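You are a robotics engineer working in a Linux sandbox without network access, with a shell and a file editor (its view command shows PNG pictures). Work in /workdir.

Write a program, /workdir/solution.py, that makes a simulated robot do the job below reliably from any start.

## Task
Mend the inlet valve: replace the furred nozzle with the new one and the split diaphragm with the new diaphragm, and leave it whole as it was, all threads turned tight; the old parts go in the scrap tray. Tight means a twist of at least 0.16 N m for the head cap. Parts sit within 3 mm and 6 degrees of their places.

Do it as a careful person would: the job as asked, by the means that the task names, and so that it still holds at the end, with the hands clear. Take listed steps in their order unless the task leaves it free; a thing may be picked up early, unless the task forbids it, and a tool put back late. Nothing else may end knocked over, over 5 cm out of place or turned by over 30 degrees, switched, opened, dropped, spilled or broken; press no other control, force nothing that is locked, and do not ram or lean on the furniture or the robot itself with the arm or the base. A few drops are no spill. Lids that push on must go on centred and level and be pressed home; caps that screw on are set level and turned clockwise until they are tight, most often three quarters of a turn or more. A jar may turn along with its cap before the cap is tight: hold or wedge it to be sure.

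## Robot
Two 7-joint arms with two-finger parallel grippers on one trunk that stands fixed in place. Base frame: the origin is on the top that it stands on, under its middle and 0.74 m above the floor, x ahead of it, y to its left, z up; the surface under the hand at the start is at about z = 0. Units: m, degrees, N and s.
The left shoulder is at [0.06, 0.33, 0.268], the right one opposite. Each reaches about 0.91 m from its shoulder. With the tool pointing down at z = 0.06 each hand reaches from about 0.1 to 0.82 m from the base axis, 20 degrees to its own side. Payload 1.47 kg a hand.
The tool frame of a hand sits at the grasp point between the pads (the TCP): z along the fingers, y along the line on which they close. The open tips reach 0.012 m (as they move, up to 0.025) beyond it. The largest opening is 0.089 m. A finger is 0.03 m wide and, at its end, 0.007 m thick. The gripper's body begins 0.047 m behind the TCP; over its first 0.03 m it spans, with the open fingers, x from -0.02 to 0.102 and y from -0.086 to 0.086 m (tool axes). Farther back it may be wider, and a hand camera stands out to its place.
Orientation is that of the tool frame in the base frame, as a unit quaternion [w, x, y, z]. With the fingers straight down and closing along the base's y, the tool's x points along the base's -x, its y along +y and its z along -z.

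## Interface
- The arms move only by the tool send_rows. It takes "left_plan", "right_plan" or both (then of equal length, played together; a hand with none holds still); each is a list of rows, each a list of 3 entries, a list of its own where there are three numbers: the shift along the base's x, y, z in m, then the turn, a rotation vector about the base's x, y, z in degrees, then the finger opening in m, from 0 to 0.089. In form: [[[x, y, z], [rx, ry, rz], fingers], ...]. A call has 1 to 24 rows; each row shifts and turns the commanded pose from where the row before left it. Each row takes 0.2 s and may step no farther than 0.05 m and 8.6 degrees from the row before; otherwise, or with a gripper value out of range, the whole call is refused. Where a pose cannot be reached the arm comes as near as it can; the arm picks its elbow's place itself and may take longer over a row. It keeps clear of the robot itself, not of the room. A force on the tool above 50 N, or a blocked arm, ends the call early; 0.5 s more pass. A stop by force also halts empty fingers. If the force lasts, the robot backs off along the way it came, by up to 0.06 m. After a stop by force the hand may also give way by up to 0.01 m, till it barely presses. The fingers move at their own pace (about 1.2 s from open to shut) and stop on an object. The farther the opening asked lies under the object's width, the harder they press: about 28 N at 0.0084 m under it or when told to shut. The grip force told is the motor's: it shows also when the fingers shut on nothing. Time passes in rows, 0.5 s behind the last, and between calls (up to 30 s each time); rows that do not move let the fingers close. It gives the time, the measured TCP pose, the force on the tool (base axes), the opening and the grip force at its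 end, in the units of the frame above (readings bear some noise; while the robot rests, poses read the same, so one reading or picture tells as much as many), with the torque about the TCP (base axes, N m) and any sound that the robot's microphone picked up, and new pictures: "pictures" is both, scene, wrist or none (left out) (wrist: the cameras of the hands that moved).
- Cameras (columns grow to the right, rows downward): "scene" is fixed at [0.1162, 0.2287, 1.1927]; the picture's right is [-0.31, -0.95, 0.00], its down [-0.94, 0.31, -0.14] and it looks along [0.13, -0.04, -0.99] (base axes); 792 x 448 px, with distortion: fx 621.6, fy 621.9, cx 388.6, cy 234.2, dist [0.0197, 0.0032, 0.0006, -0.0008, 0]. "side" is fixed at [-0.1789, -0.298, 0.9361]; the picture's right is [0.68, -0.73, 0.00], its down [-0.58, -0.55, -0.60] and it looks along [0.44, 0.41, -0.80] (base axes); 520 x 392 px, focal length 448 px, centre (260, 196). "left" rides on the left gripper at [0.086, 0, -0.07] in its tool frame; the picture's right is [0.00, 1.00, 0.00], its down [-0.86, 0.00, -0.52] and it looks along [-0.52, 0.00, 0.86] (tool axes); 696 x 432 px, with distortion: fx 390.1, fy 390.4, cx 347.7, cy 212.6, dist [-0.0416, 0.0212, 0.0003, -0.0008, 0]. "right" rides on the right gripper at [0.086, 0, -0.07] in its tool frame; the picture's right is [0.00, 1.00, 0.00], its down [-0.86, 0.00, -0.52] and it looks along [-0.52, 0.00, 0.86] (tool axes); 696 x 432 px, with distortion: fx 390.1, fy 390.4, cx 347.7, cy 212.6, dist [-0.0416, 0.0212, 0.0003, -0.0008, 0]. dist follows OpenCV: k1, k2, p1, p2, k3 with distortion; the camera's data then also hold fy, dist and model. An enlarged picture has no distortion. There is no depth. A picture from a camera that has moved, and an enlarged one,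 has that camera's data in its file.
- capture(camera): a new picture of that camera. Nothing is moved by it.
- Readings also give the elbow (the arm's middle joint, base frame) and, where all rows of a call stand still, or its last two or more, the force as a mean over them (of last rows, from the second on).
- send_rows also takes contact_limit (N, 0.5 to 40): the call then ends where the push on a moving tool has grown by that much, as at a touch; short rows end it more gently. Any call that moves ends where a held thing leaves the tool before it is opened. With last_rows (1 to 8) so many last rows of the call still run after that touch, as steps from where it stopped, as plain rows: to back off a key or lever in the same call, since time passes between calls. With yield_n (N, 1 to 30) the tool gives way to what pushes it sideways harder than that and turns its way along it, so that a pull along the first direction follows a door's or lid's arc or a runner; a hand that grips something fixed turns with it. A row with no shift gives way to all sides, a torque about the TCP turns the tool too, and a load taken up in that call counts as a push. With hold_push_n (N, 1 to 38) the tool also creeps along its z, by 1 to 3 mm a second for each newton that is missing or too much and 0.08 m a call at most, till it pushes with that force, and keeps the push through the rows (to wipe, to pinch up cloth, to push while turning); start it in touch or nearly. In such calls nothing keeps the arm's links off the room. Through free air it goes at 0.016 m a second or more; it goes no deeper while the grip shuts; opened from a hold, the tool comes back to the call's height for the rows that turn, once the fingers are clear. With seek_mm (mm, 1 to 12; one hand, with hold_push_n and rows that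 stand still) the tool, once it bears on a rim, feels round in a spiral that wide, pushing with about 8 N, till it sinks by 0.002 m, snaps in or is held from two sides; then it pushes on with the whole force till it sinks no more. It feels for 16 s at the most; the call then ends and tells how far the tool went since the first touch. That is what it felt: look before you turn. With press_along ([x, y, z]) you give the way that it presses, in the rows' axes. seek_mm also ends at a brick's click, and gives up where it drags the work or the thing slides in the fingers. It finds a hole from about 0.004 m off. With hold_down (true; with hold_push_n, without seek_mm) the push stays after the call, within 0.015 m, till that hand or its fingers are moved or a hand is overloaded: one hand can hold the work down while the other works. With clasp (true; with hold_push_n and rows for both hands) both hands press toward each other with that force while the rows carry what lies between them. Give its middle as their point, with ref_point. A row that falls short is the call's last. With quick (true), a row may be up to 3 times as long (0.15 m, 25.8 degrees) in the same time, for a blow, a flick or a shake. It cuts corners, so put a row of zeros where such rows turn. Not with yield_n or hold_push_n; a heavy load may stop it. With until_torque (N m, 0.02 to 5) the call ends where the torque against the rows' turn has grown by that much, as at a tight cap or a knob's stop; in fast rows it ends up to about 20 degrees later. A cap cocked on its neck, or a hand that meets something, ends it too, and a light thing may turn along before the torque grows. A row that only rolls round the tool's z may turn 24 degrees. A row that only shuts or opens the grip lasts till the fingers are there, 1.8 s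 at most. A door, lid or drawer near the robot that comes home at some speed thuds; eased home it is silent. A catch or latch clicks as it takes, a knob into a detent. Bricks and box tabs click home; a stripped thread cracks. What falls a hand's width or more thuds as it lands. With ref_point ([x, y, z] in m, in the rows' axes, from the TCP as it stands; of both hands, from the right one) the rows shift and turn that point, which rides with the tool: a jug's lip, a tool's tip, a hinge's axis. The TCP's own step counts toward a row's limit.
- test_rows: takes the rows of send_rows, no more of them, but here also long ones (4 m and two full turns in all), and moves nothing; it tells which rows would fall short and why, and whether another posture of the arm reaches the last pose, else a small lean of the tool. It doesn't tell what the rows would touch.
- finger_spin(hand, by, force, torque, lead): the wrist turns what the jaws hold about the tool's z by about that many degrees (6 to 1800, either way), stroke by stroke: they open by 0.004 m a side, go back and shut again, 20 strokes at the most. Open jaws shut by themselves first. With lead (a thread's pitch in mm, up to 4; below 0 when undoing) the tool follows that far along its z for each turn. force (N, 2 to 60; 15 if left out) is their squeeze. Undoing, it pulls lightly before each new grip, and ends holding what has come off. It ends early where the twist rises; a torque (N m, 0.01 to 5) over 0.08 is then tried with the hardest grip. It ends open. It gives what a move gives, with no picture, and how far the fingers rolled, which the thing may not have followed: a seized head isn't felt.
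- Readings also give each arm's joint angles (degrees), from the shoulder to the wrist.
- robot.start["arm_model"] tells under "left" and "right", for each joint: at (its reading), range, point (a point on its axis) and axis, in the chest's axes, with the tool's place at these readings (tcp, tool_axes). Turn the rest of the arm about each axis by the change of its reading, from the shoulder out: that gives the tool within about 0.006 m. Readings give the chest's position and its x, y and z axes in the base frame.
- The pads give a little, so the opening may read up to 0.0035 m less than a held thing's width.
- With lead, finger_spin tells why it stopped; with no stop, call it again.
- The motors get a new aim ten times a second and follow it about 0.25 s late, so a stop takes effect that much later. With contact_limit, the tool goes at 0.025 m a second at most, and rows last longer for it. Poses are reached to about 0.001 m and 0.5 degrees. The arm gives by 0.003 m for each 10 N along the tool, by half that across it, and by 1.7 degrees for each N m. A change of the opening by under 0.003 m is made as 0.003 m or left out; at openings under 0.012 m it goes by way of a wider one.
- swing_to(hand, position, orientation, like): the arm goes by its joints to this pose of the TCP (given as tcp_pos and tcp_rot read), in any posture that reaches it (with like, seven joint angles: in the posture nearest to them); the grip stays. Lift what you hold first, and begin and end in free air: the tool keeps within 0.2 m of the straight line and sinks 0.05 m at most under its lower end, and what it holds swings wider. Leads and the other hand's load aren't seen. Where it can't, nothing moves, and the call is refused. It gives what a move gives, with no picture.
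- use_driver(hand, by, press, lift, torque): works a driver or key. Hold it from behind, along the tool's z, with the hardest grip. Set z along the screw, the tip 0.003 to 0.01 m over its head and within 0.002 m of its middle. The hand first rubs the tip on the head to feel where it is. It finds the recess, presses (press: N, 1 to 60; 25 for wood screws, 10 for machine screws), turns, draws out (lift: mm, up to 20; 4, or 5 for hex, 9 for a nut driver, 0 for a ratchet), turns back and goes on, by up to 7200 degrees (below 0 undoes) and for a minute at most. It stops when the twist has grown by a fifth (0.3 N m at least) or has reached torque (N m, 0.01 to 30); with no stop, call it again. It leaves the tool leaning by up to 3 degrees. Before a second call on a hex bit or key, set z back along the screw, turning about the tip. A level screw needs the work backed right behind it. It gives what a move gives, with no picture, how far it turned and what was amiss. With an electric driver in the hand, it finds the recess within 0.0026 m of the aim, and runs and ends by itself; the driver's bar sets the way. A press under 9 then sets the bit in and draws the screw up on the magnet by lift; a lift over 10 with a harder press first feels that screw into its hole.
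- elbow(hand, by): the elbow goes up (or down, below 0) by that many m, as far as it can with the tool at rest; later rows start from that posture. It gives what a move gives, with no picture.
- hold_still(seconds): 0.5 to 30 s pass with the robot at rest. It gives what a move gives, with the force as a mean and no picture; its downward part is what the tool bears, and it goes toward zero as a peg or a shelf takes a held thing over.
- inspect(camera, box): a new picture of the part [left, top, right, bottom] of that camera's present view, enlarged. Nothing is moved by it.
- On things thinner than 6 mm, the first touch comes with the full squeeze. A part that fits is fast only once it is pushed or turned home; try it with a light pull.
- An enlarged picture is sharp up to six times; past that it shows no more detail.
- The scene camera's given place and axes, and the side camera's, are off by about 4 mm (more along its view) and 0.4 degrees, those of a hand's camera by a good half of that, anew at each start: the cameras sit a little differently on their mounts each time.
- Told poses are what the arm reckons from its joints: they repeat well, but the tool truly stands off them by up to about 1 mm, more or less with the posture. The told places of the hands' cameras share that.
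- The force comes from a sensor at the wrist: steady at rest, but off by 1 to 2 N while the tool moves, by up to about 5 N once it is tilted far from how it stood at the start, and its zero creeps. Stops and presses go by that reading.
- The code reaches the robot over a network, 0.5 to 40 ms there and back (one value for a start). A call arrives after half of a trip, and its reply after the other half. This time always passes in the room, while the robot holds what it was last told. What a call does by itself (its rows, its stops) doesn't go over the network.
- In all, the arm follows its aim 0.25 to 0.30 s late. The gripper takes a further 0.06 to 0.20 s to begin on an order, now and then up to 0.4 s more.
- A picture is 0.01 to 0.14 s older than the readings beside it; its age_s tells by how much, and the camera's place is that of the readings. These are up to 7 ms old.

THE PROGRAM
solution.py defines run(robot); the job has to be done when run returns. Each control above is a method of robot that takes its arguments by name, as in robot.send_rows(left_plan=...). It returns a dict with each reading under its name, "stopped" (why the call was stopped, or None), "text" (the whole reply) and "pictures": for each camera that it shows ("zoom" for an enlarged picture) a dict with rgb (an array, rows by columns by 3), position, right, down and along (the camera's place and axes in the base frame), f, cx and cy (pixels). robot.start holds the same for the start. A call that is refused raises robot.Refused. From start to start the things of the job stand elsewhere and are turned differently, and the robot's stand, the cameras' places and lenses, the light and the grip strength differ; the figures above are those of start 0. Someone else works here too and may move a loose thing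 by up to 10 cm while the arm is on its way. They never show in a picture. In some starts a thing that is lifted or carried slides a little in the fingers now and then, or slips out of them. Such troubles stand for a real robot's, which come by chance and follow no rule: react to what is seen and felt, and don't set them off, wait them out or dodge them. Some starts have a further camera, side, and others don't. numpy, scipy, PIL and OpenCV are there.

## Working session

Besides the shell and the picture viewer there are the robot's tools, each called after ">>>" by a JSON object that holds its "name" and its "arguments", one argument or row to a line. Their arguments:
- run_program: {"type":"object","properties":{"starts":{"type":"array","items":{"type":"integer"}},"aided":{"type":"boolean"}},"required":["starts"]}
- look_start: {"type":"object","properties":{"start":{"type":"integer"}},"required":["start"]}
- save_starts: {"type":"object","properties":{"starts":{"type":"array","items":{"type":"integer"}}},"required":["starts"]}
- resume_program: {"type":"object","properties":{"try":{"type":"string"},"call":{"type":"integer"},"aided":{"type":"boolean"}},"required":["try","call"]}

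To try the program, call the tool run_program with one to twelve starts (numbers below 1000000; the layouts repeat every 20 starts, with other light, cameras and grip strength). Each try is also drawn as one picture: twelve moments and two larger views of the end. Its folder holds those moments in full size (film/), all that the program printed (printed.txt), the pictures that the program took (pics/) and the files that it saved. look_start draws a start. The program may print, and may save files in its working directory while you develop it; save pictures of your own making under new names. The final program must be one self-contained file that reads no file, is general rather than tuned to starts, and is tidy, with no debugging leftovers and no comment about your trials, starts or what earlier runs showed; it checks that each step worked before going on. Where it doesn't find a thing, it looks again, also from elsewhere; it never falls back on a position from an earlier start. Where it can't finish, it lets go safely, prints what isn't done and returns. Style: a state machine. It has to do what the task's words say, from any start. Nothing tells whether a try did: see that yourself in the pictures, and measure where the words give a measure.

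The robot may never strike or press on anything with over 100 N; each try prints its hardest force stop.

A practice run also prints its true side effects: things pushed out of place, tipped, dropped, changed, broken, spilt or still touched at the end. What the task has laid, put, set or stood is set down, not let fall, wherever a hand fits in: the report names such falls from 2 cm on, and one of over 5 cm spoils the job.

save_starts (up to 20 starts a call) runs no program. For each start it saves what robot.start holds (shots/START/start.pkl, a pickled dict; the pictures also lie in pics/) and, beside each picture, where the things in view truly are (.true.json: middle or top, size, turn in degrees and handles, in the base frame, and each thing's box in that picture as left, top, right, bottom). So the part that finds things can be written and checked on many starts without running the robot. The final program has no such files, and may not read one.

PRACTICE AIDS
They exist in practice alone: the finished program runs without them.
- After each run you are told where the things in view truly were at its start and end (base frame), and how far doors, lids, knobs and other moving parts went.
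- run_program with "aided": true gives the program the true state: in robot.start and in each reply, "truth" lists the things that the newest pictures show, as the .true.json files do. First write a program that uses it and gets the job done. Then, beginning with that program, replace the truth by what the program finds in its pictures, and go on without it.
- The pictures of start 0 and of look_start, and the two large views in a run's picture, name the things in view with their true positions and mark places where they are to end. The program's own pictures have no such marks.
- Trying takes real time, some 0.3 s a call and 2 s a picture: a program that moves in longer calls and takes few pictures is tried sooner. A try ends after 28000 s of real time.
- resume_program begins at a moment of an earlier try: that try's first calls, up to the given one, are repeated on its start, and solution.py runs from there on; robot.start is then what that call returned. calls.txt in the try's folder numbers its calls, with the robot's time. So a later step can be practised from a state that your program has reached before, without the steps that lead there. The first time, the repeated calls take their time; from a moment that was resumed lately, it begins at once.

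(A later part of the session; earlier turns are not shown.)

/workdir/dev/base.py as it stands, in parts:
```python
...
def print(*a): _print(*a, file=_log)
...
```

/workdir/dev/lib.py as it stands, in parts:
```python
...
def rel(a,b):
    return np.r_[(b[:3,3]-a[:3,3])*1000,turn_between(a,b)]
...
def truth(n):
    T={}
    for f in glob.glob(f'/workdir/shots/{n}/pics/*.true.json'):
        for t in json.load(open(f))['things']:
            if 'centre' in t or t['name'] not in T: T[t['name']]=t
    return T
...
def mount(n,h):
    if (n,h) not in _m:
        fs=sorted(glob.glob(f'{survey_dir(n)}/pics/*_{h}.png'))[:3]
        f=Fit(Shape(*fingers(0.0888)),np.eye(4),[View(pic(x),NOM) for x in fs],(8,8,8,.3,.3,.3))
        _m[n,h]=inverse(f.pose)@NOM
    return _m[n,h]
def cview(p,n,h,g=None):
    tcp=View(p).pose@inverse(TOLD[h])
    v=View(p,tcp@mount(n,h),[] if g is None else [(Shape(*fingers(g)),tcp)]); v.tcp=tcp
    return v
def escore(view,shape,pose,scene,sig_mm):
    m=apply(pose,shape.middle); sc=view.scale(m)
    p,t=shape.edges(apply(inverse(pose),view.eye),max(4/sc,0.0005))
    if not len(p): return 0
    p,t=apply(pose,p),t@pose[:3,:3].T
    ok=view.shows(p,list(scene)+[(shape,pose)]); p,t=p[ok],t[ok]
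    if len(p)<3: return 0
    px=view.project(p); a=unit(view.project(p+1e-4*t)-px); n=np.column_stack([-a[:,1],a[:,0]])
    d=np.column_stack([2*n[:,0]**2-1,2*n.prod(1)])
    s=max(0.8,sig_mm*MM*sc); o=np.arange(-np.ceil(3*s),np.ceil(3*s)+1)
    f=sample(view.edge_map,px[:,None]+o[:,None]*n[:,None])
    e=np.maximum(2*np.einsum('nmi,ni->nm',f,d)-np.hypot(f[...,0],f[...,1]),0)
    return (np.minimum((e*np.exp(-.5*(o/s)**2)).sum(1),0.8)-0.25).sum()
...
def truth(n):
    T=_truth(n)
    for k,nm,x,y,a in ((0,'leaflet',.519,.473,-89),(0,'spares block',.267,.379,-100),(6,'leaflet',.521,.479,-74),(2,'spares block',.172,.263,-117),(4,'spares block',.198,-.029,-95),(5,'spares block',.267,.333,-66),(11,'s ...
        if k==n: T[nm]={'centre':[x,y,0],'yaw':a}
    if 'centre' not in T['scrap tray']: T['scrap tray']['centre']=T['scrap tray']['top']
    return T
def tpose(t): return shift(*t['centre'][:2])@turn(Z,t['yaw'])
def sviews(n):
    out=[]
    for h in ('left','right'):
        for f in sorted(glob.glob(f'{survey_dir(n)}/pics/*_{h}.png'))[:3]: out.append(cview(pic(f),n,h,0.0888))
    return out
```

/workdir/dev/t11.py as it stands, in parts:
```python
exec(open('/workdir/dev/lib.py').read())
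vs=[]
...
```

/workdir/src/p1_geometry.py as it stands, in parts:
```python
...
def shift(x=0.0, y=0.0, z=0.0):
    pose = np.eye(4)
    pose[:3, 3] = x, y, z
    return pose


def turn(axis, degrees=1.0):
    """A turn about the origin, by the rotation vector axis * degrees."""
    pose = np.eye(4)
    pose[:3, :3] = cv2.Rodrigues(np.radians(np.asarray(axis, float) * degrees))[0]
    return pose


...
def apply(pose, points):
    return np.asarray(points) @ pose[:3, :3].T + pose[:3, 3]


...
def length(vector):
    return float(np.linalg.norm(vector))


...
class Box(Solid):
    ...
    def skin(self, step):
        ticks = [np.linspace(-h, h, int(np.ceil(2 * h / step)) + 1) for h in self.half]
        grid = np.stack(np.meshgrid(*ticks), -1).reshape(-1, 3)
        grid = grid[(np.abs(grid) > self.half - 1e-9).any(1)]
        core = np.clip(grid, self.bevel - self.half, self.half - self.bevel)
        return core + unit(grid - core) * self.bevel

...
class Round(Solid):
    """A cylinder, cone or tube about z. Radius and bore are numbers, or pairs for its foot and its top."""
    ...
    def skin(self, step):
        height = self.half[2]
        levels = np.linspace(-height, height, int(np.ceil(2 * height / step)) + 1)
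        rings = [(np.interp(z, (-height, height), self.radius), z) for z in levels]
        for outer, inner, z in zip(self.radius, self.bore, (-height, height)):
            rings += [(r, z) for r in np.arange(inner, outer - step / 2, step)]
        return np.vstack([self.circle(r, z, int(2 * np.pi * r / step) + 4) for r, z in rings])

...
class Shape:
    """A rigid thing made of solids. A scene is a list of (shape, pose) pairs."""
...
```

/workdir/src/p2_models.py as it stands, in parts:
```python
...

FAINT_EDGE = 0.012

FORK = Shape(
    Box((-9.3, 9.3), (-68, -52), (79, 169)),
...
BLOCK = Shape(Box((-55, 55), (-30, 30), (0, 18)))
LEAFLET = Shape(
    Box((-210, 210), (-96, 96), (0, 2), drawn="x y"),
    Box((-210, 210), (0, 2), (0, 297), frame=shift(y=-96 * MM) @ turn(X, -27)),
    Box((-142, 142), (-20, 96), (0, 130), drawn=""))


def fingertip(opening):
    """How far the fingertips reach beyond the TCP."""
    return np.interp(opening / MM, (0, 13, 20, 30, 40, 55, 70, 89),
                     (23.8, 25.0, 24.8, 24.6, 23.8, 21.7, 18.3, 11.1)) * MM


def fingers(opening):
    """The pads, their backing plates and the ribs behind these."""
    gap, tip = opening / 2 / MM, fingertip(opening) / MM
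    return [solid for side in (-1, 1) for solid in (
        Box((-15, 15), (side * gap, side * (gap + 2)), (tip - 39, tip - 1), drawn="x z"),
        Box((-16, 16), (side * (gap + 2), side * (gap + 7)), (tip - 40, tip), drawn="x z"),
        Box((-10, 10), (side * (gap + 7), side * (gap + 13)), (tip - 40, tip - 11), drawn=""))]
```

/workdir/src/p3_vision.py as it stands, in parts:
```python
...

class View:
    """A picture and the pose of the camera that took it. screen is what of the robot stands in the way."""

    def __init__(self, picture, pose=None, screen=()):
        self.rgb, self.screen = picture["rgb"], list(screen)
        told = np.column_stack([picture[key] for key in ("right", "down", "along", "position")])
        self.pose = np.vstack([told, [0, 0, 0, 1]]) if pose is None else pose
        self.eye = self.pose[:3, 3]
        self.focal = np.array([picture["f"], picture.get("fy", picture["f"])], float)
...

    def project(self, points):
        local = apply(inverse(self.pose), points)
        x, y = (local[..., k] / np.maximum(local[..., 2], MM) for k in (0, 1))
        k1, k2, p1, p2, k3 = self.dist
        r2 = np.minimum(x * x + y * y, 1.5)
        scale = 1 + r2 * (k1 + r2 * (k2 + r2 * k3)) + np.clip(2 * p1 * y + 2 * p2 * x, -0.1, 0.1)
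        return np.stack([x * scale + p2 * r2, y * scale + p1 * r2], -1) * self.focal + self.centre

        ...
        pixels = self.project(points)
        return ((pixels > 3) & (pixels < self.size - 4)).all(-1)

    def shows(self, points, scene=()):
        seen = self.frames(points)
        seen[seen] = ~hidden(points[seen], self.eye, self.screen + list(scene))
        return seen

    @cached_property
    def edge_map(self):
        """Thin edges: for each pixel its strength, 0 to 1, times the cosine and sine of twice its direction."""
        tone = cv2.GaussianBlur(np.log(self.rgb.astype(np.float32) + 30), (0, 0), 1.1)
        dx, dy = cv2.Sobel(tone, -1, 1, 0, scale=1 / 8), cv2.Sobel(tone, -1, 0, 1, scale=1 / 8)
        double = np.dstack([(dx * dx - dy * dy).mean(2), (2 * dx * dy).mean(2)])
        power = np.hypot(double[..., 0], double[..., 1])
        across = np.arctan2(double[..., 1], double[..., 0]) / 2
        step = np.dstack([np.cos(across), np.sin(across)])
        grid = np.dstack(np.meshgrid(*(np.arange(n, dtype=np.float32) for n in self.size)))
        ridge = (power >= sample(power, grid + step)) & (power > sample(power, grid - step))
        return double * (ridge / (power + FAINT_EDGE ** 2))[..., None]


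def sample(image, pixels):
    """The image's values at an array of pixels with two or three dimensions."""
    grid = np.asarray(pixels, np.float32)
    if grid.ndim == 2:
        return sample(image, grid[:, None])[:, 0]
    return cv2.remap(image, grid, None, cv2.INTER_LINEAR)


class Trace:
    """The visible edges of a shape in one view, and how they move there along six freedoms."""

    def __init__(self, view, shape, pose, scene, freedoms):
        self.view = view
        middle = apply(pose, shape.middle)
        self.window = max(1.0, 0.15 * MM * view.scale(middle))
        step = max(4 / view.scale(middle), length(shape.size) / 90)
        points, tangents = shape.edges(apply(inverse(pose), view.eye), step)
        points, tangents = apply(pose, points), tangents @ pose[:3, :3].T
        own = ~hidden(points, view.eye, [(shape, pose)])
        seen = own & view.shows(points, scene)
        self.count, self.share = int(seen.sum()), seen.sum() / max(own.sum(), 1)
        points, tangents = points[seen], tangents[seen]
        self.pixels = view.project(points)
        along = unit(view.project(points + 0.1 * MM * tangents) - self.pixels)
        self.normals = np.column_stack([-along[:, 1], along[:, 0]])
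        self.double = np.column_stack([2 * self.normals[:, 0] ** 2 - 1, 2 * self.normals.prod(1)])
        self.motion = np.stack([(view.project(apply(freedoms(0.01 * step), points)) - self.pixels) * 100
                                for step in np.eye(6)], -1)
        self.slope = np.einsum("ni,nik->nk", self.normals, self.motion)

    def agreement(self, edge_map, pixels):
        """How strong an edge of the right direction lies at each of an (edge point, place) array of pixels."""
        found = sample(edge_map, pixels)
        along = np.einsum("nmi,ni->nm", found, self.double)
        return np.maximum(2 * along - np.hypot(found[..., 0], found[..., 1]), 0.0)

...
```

View /tmp/a.png

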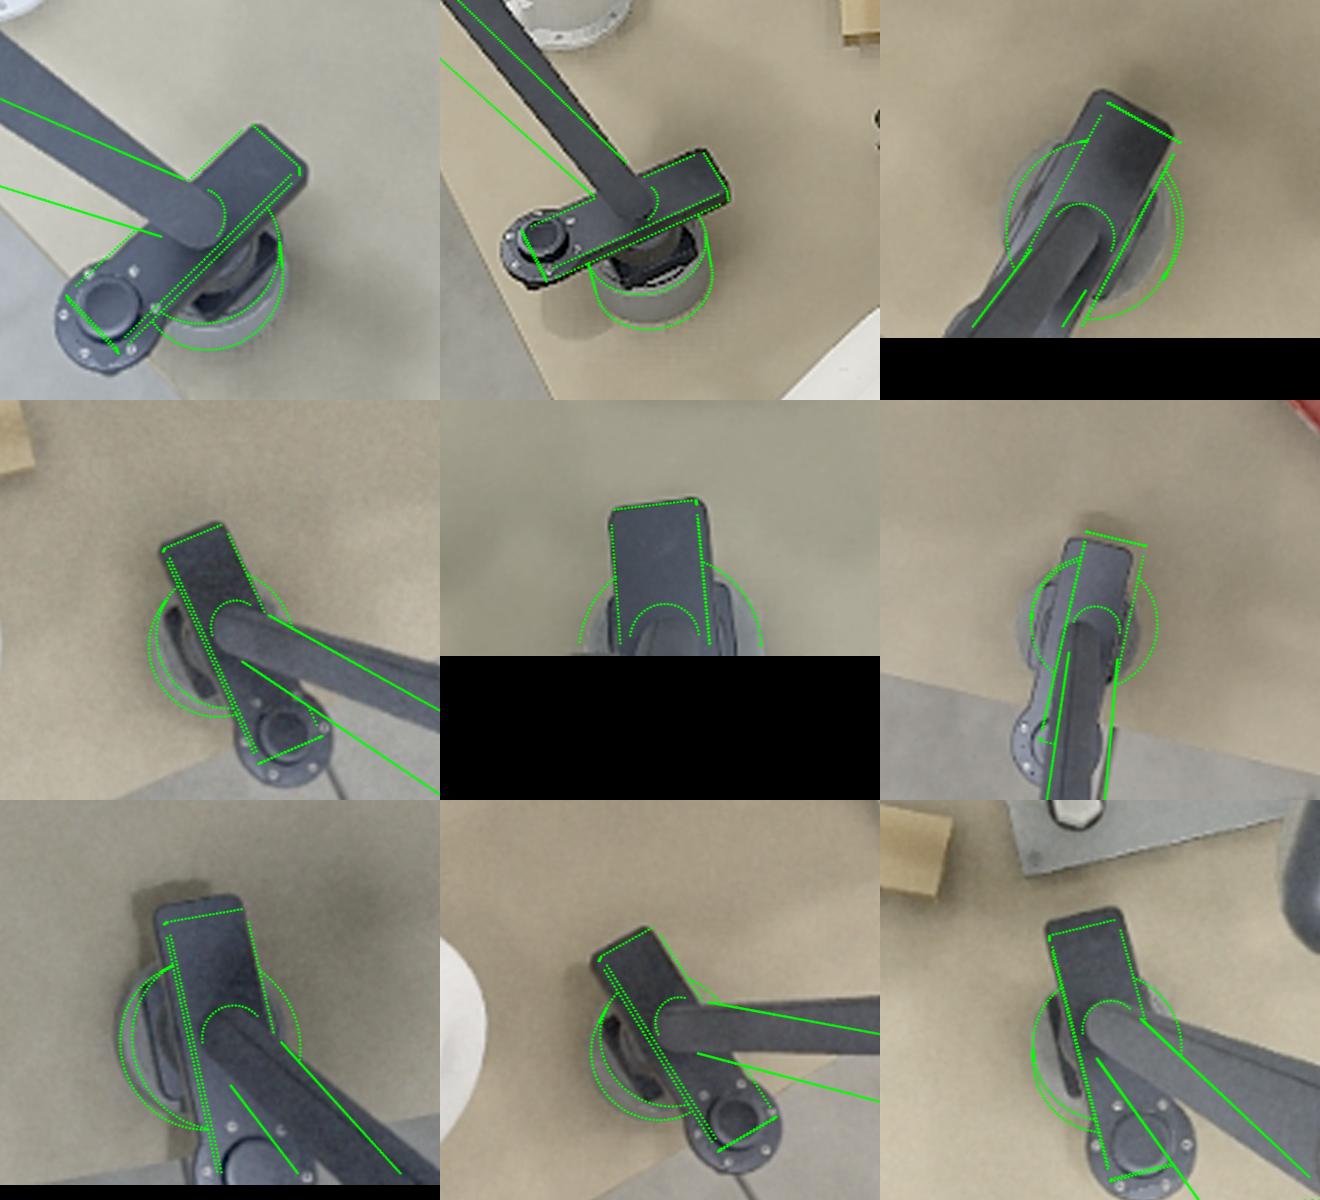

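```bash
cd /workdir; python3 - <<'E'
s=open('src/p2_models.py').read()
s=s.replace('''
FAINT_EDGE = 0.012
''','')
s=s.replace('''    Box((-142, 142), (-20, 96), (0, 130), drawn=""))
''','''    Box((-142, 142), (-20, 96), (0, 130), drawn=""))
ROBOT = Shape(
    Round(52, (0, 95)),
    Box((-110, 75), (-26, 26), (90, 112)),
    Box((-28, 15), (-20, 20), (0, 700), frame=shift(z=0.11) @ turn(Y, -12)),
    *(Round(radius, z, at=(60, side * 330)) for side in (-1, 1) for radius, z in ((65, (0, 12)), (52, (12, 330)))))
PALM = Shape(
    Box((-24, 24), (-50, 50), (-75, -47)),
    Box((-38, 38), (-48, 48), (-150, -75)),
    Box((-58, -30), (-25, 25), (-112, -73)),
    Box((68, 104), (-16, 16), (-90, -52)),
    Box((30, 86), (-6, 6), (-125, -75)),
    Round(45, (-290, -150)))
''')
a=s.index('def fingers(')
s=s[:a]+'''@lru_cache(maxsize=None)
def fingers(opening):
    """Both fingers in the tool's frame: pad, backing plate, rib, hinge and links."""
    gap, tip = opening / 2 / MM, fingertip(opening) / MM
    return Shape(*(Box((-half, half), (side * inner, side * outer), z, drawn=drawn)
                   for side in (-1, 1) for half, inner, outer, z, drawn in (
        (15, gap, gap + 2, (tip - 39, tip - 1), "x z"),
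        (16, gap + 2, gap + 7, (tip - 40, tip), "x z"),
        (10, gap + 7, gap + 13, (tip - 40, tip - 11), ""),
        (12, gap + 2, gap + 21, (tip - 55, tip - 35), ""),
        (10, gap + 2, 50 + 0.82 * gap, (-75, tip - 48), ""))))
'''
open('src/p2_models.py','w').write(s)
s=open('dev/lib.py').read()
s=s.replace("Shape(*fingers(0.0888))","fingers(0.0888)").replace("Shape(*fingers(g))","fingers(g)")
open('dev/lib.py','w').write(s)

s=open('src/p3_vision.py').read()
a=s.index('class View:'); b=s.index('    def project(')
s=s[:a]+'''# Limits of redness, blueness and lightness. The first two are log ratios to green, less those of the table.
COLOURS = {
    "table": ((-0.045, 0.045), (-0.08, 0.06), (3.5, 9.0)),
    "wood": ((0.01, 0.12), (-0.25, -0.03), (3.5, 9.0)),
    "brown": ((0.06, 0.35), (-0.2, 0.15), (2.8, 5.1)),
    "red": ((0.3, 9.0), (-0.12, 0.4), (0.0, 9.0)),
    "orange": ((0.25, 9.0), (-9.0, -0.08), (0.0, 9.0)),
    "blue": ((-9.0, -0.22), (0.28, 9.0), (0.0, 9.0)),
    "pale": ((-0.16, 0.0), (0.045, 0.3), (3.4, 9.0)),
    "white": ((-0.16, 0.0), (0.09, 0.3), (4.3, 9.0)),
    "black": ((-0.2, 0.03), (0.08, 0.4), (0.0, 4.45))}
FAINT_EDGE = 0.012


def sample(image, pixels):
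    """The image's values at an array of pixels with two or three dimensions."""
    grid = np.asarray(pixels, np.float32)
    if grid.ndim == 2:
        return sample(image, grid[:, None])[:, 0]
    return cv2.remap(image, grid, None, cv2.INTER_LINEAR)


def tones(rgb):
    """Redness, blueness and lightness of each pixel."""
    level = np.log(cv2.blur(rgb.astype(np.float32), (3, 3)) + 8)
    return np.dstack([level[..., 0] - level[..., 1], level[..., 2] - level[..., 1], level.mean(2)])


def edge_map(rgb):
    """Thin edges: for each pixel its strength, 0 to 1, times the cosine and sine of twice its direction."""
    level = cv2.GaussianBlur(np.log(rgb.astype(np.float32) + 30), (0, 0), 1.1)
    dx, dy = cv2.Sobel(level, -1, 1, 0, scale=1 / 8), cv2.Sobel(level, -1, 0, 1, scale=1 / 8)
    double = np.dstack([(dx * dx - dy * dy).mean(2), (2 * dx * dy).mean(2)])
    power = np.hypot(double[..., 0], double[..., 1])
    across = np.arctan2(double[..., 1], double[..., 0]) / 2
    step = np.dstack([np.cos(across), np.sin(across)])
    grid = np.dstack(np.meshgrid(np.arange(rgb.shape[1]), np.arange(rgb.shape[0])))
    ridge = (power >= sample(power, grid + step)) & (power > sample(power, grid - step))
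    return double * (ridge / (power + FAINT_EDGE ** 2))[..., None]


def doubled(normals):
    return np.column_stack([2 * normals[:, 0] ** 2 - 1, 2 * normals[:, 0] * normals[:, 1]])


class View:
    """A picture and the pose of its camera. screen is what of the robot stands in the way, and tint is the
    redness and blueness of the table in this camera."""

    def __init__(self, picture, pose=None, screen=(), tint=(0.0, 0.0)):
        self.rgb, self.screen, self.tint = picture["rgb"], list(screen), tint
        told = np.column_stack([picture[key] for key in ("right", "down", "along", "position")])
        self.pose = np.vstack([told, [0, 0, 0, 1]]) if pose is None else pose
        self.eye = self.pose[:3, 3]
        self.focal = np.array([picture["f"], picture.get("fy", picture["f"])], float)
        self.centre = np.array([picture["cx"], picture["cy"]], float)
        self.dist = np.array(picture.get("dist", np.zeros(5)), float)
        self.size = np.array(self.rgb.shape[1::-1])

'''+s[b:]
a=s.index('    @cached_property\n    def edge_map'); b=s.index('class Trace:')
s=s[:a]+'''    @cached_property
    def edges(self):
        return edge_map(self.rgb)

    @cached_property
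    def tones(self):
        return tones(self.rgb)

    @cached_property
    def unscreened(self):
        return ~self.silhouette(self.screen, grow=4)

    def coloured(self, colour):
        low, high = np.array(COLOURS[colour]).T + (*self.tint, 0.0)
        return cv2.inRange(self.tones, low, high) > 0

    def silhouette(self, scene, grow=0):
        mask = np.zeros(self.size[::-1], np.uint8)
        for shape, pose in scene:
            for hull in shape.hulls:
                points = apply(pose, hull)
                points = points[(points - self.eye) @ self.pose[:3, 2] > 5 * MM]
                if len(points) > 2:
                    pixels = np.clip(self.project(points), -8000, 8000).round().astype(np.int32)
                    cv2.fillConvexPoly(mask, cv2.convexHull(pixels), 1)
        return cv2.dilate(mask, np.ones((2 * grow + 1,) * 2, np.uint8)) > 0

    def filling(self, shape, pose, colour, scene=()):
        """The part of the shape's visible surface that has the colour, or None where too little shows."""
        points = apply(pose, shape.skin(length(shape.size) / 25))
        points = points[self.shows(points, [(shape, pose), *scene])]
        if len(points) < 12:
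            return None
        return float(sample(self.coloured(colour).astype(np.float32), self.project(points)).mean())

    def blobs(self, colour, ignored):
        """The pixels of each patch of that colour."""
        mask = self.coloured(colour) & self.unscreened & ~self.silhouette(ignored, grow=3)
        mask = cv2.morphologyEx(mask.astype(np.uint8), cv2.MORPH_OPEN, np.ones((3, 3), np.uint8))
        count, labels = cv2.connectedComponents(cv2.morphologyEx(mask, cv2.MORPH_CLOSE, np.ones((3, 3), np.uint8)))
        return [np.argwhere(labels == label)[:, ::-1] for label in range(1, count)]


'''+s[b:]
s=s.replace("self.double = np.column_stack([2 * self.normals[:, 0] ** 2 - 1, 2 * self.normals.prod(1)])","self.double = doubled(self.normals)")
s=s.replace("view.edge_map","view.edges").replace("def agreement(self, edge_map, pixels)","def agreement(self, edges, pixels)").replace("found = sample(edge_map, pixels)","found = sample(edges, pixels)")
s+='''

CELL = 3 * MM
PLAN = np.dstack(np.meshgrid(np.arange(-0.05, 0.85, CELL), np.arange(-0.7, 0.75, CELL)))


def on_plan(view, image, height):
    """An image from a view redrawn on the table's plan, as if all that it shows lay at that height."""
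    return sample(image, view.project(np.dstack([PLAN, np.full(PLAN.shape[:2], height)])))


def upright_places(outline, views, count):
    """The likeliest poses on the table for a thing with this outline, a solid whose top is looked for."""
    height = outline.frame[2, 3] + outline.half[2]
    edges, cover = 0.0, 0.0
    for view in views:
        known = cv2.erode(on_plan(view, view.unscreened.astype(np.float32), height), np.ones((5, 5))) > 0.99
        edges = edges + edge_map(on_plan(view, view.rgb, height)) * known[..., None]
        cover = cover + known
    edges = cv2.GaussianBlur((edges / np.sqrt(np.maximum(cover, 1))[..., None]).astype(np.float32), (0, 0), 1.2)
    points, tangents = Shape(outline).edges(outline.frame[:3, 3] + Z, CELL)
    top = (points[:, 2] > height - 0.5 * MM) & (np.abs(tangents[:, 2]) < 0.5)
    points, tangents = points[top] - outline.frame[:3, 3], tangents[top]
    reach = int(length(outline.half) / CELL) + 2
    yaws = [0.0] if isinstance(outline, Round) else np.arange(0, 180, np.degrees(2.5 / reach))
    best, best_yaw = np.zeros(PLAN.shape[:2], np.float32), np.zeros(PLAN.shape[:2])
    for yaw in yaws:
        spin = turn(Z, yaw)
        columns, rows = (apply(spin, points)[:, :2] / CELL + reach).round().astype(int).T
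        kernel = np.zeros((2 * reach + 1, 2 * reach + 1, 2), np.float32)
        kernel[rows, columns] = -doubled(apply(spin, tangents))
        score = sum(cv2.filter2D(edges[..., k], -1, kernel[..., k], borderType=cv2.BORDER_CONSTANT) for k in (0, 1))
        best_yaw[score > best] = yaw
        best = np.maximum(best, score)
    places = []
    for _ in range(count):
        cell = np.unravel_index(np.argmax(best), best.shape)
        best[np.linalg.norm(PLAN - PLAN[cell], axis=2) < 0.02] = 0
        places += [shift(*PLAN[cell]) @ turn(Z, best_yaw[cell] + flip) @ shift(*-outline.frame[:2, 3])
                   for flip in ((0,) if len(yaws) == 1 else (0, 180))]
    return places
'''
open('src/p3_vision.py','w').write(s)
s=open('dev/lib.py').read()
s=s.replace("view.edge_map","view.edges")
s+='''
def tinted(vs):
    for grp in (vs[:len(vs)//2],vs[len(vs)//2:]):
        t=np.median(np.vstack([v.tones[v.unscreened][::7] for v in grp]),0)[:2]
        for v in grp: v.tint=t
    return vs
'''
open('dev/lib.py','w').write(s)
E
cat > dev/t12.py <<'E'
exec(open('/workdir/dev/lib.py').read())
OUT={'valve':Box((-45,45),(-218,50),(0,6)),'scrap tray':Box((-74,74),(-54,54),(0,30)),'spares block':BLOCK.solids[0],'leaflet':LEAFLET.solids[0]}
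for n in range(20):
    T=truth(n); T['valve']={'centre':T['head cap']['centre'],'yaw':0}; vs=tinted(sviews(n)); vs=[vs[i] for i in (1,2,4,5)]
    row=[]
    for k,o in OUT.items():
        t=time.time(); ps=upright_places(o,vs,8); dt=time.time()-t
        if k in T:
            e=[rel(tpose(T[k]),p) for p in ps]; ok=[i for i,x in enumerate(e) if length(x[:2])<15 and abs(x[5])<8]
            row.append(f"{k[:8]} rank {ok[0]//2} {e[ok[0]][[0,1,5]].round(0)} {dt:.1f}s" if ok else f"{k} MISSED")
        else: row.append(f"{k[:8]}? {ps[0][:2,3].round(2)}")
    print(n,' | '.join(row),flush=True)
E
python3 dev/t12.py
```

```text
0 valve rank 0 [-0.  4.  3.] 1.8s | scrap tr rank 0 [ 3.  2. -3.] 1.6s | spares b rank 0 [1. 1. 1.] 1.1s | leaflet rank 2 [-2. -6.  1.] 2.7s
1 valve rank 0 [0. 3. 0.] 1.9s | scrap tr rank 1 [ 2.  0. -0.] 1.6s | spares b? [0.32 0.19] | leaflet rank 0 [ 1. -8. -0.] 2.7s
2 valve rank 0 [-1. -0.  3.] 1.9s | scrap tr rank 0 [ 3.  2. -1.] 1.6s | spares b rank 0 [ 0.  0. -1.] 1.1s | leaflet rank 0 [ 1.  1. -1.] 2.6s
3 valve rank 0 [ 1. -1.  0.] 2.0s | scrap tr rank 0 [3. 3. 0.] 1.6s | spares b? [0.22 0.12] | leaflet rank 0 [-1.  2.  0.] 2.7s
4 valve rank 0 [-2. -1.  0.] 2.0s | scrap tr rank 0 [ 0. -1.  0.] 1.6s | spares b rank 0 [-2.  1.  2.] 1.1s | leaflet rank 0 [ 0. -7. -1.] 2.8s
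5 valve rank 0 [-0.  1.  3.] 1.9s | scrap tr rank 0 [ 2. -1. -1.] 1.6s | spares b rank 0 [ 1. -1. -2.] 1.1s | leaflet rank 0 [ 0. -9.  0.] 2.7s
6 valve rank 0 [-0.  4.  3.] 1.7s | scrap tr rank 0 [1. 3. 3.] 1.4s | spares b? [0.2  0.34] | leaflet rank 0 [ 2. -6.  1.] 2.4s
7 valve rank 0 [ 0.  2. -2.] 1.7s | scrap tr rank 0 [ 2.  1. -1.] 1.4s | spares b? [0.26 0.28] | leaflet? [0.6  0.32]
8 valve rank 1 [-0. -0.  3.] 1.7s | scrap tr rank 0 [4. 2. 0.] 1.5s | spares b? [0.18 0.13] | leaflet rank 0 [ 2. -3.  0.] 2.4s
9 valve rank 0 [ 1.  3. -2.] 1.7s | scrap tr rank 0 [3. 0. 1.] 1.4s | spares b? [0.2  0.19] | leaflet rank 0 [-1. -7. -1.] 2.4s
10 valve rank 0 [1. 1. 0.] 1.7s | scrap tr rank 0 [ 3. -1. -1.] 1.4s | spares b? [0.23 0.32] | leaflet? [0.57 0.42]
11 valve rank 0 [3. 1. 0.] 1.9s | scrap tr rank 0 [ 4.  2. -1.] 1.5s | spares b rank 0 [1. 0. 2.] 0.8s | leaflet rank 0 [1. 3. 1.] 2.2s
12 valve rank 0 [-2.  0.  0.] 1.7s | scrap tr rank 0 [2. 1. 0.] 1.4s | spares b rank 0 [-1.  0.  1.] 1.0s | leaflet rank 0 [-3.  6.  1.] 2.3s
13 valve rank 0 [-2. -0.  3.] 1.6s | scrap tr rank 0 [ 1.  2. -1.] 1.1s | spares b? [0.1 0.2] | leaflet rank 0 [-2.  0. -1.] 2.1s
14 valve rank 0 [ 6. -2.  0.] 1.6s | scrap tr rank 0 [2. 0. 0.] 1.4s | spares b? [0.21 0.14] | leaflet rank 0 [0. 0. 0.] 2.0s
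15 valve rank 0 [1. 1. 0.] 1.3s | scrap tr rank 0 [ 4.  2. -0.] 1.2s | spares b rank 0 [1. 2. 3.] 0.8s | leaflet rank 1 [-1.  5.  1.] 1.8s
16 valve rank 0 [-1.  4.  3.] 1.3s | scrap tr rank 0 [ 3.  3. -0.] 1.3s | spares b rank 0 [2. 3. 1.] 0.7s | leaflet rank 0 [ 2.  3. -0.] 2.0s
17 valve rank 0 [6. 1. 0.] 1.3s | scrap tr rank 0 [1. 1. 1.] 1.1s | spares b? [0.15 0.07] | leaflet rank 0 [ 3. -3. -1.] 2.0s
18 valve rank 1 [1. 6. 0.] 1.5s | scrap tr rank 0 [0. 0. 1.] 1.2s | spares b rank 0 [-1. -1.  1.] 1.1s | leaflet rank 1 [  3. -10.  -0.] 2.2s
19 valve rank 0 [-1.  2.  0.] 1.5s | scrap tr rank 4 [ 2.  4. -3.] 1.2s | spares b? [0.12 0.1 ] | leaflet rank 0 [1. 0. 1.] 2.0s
```

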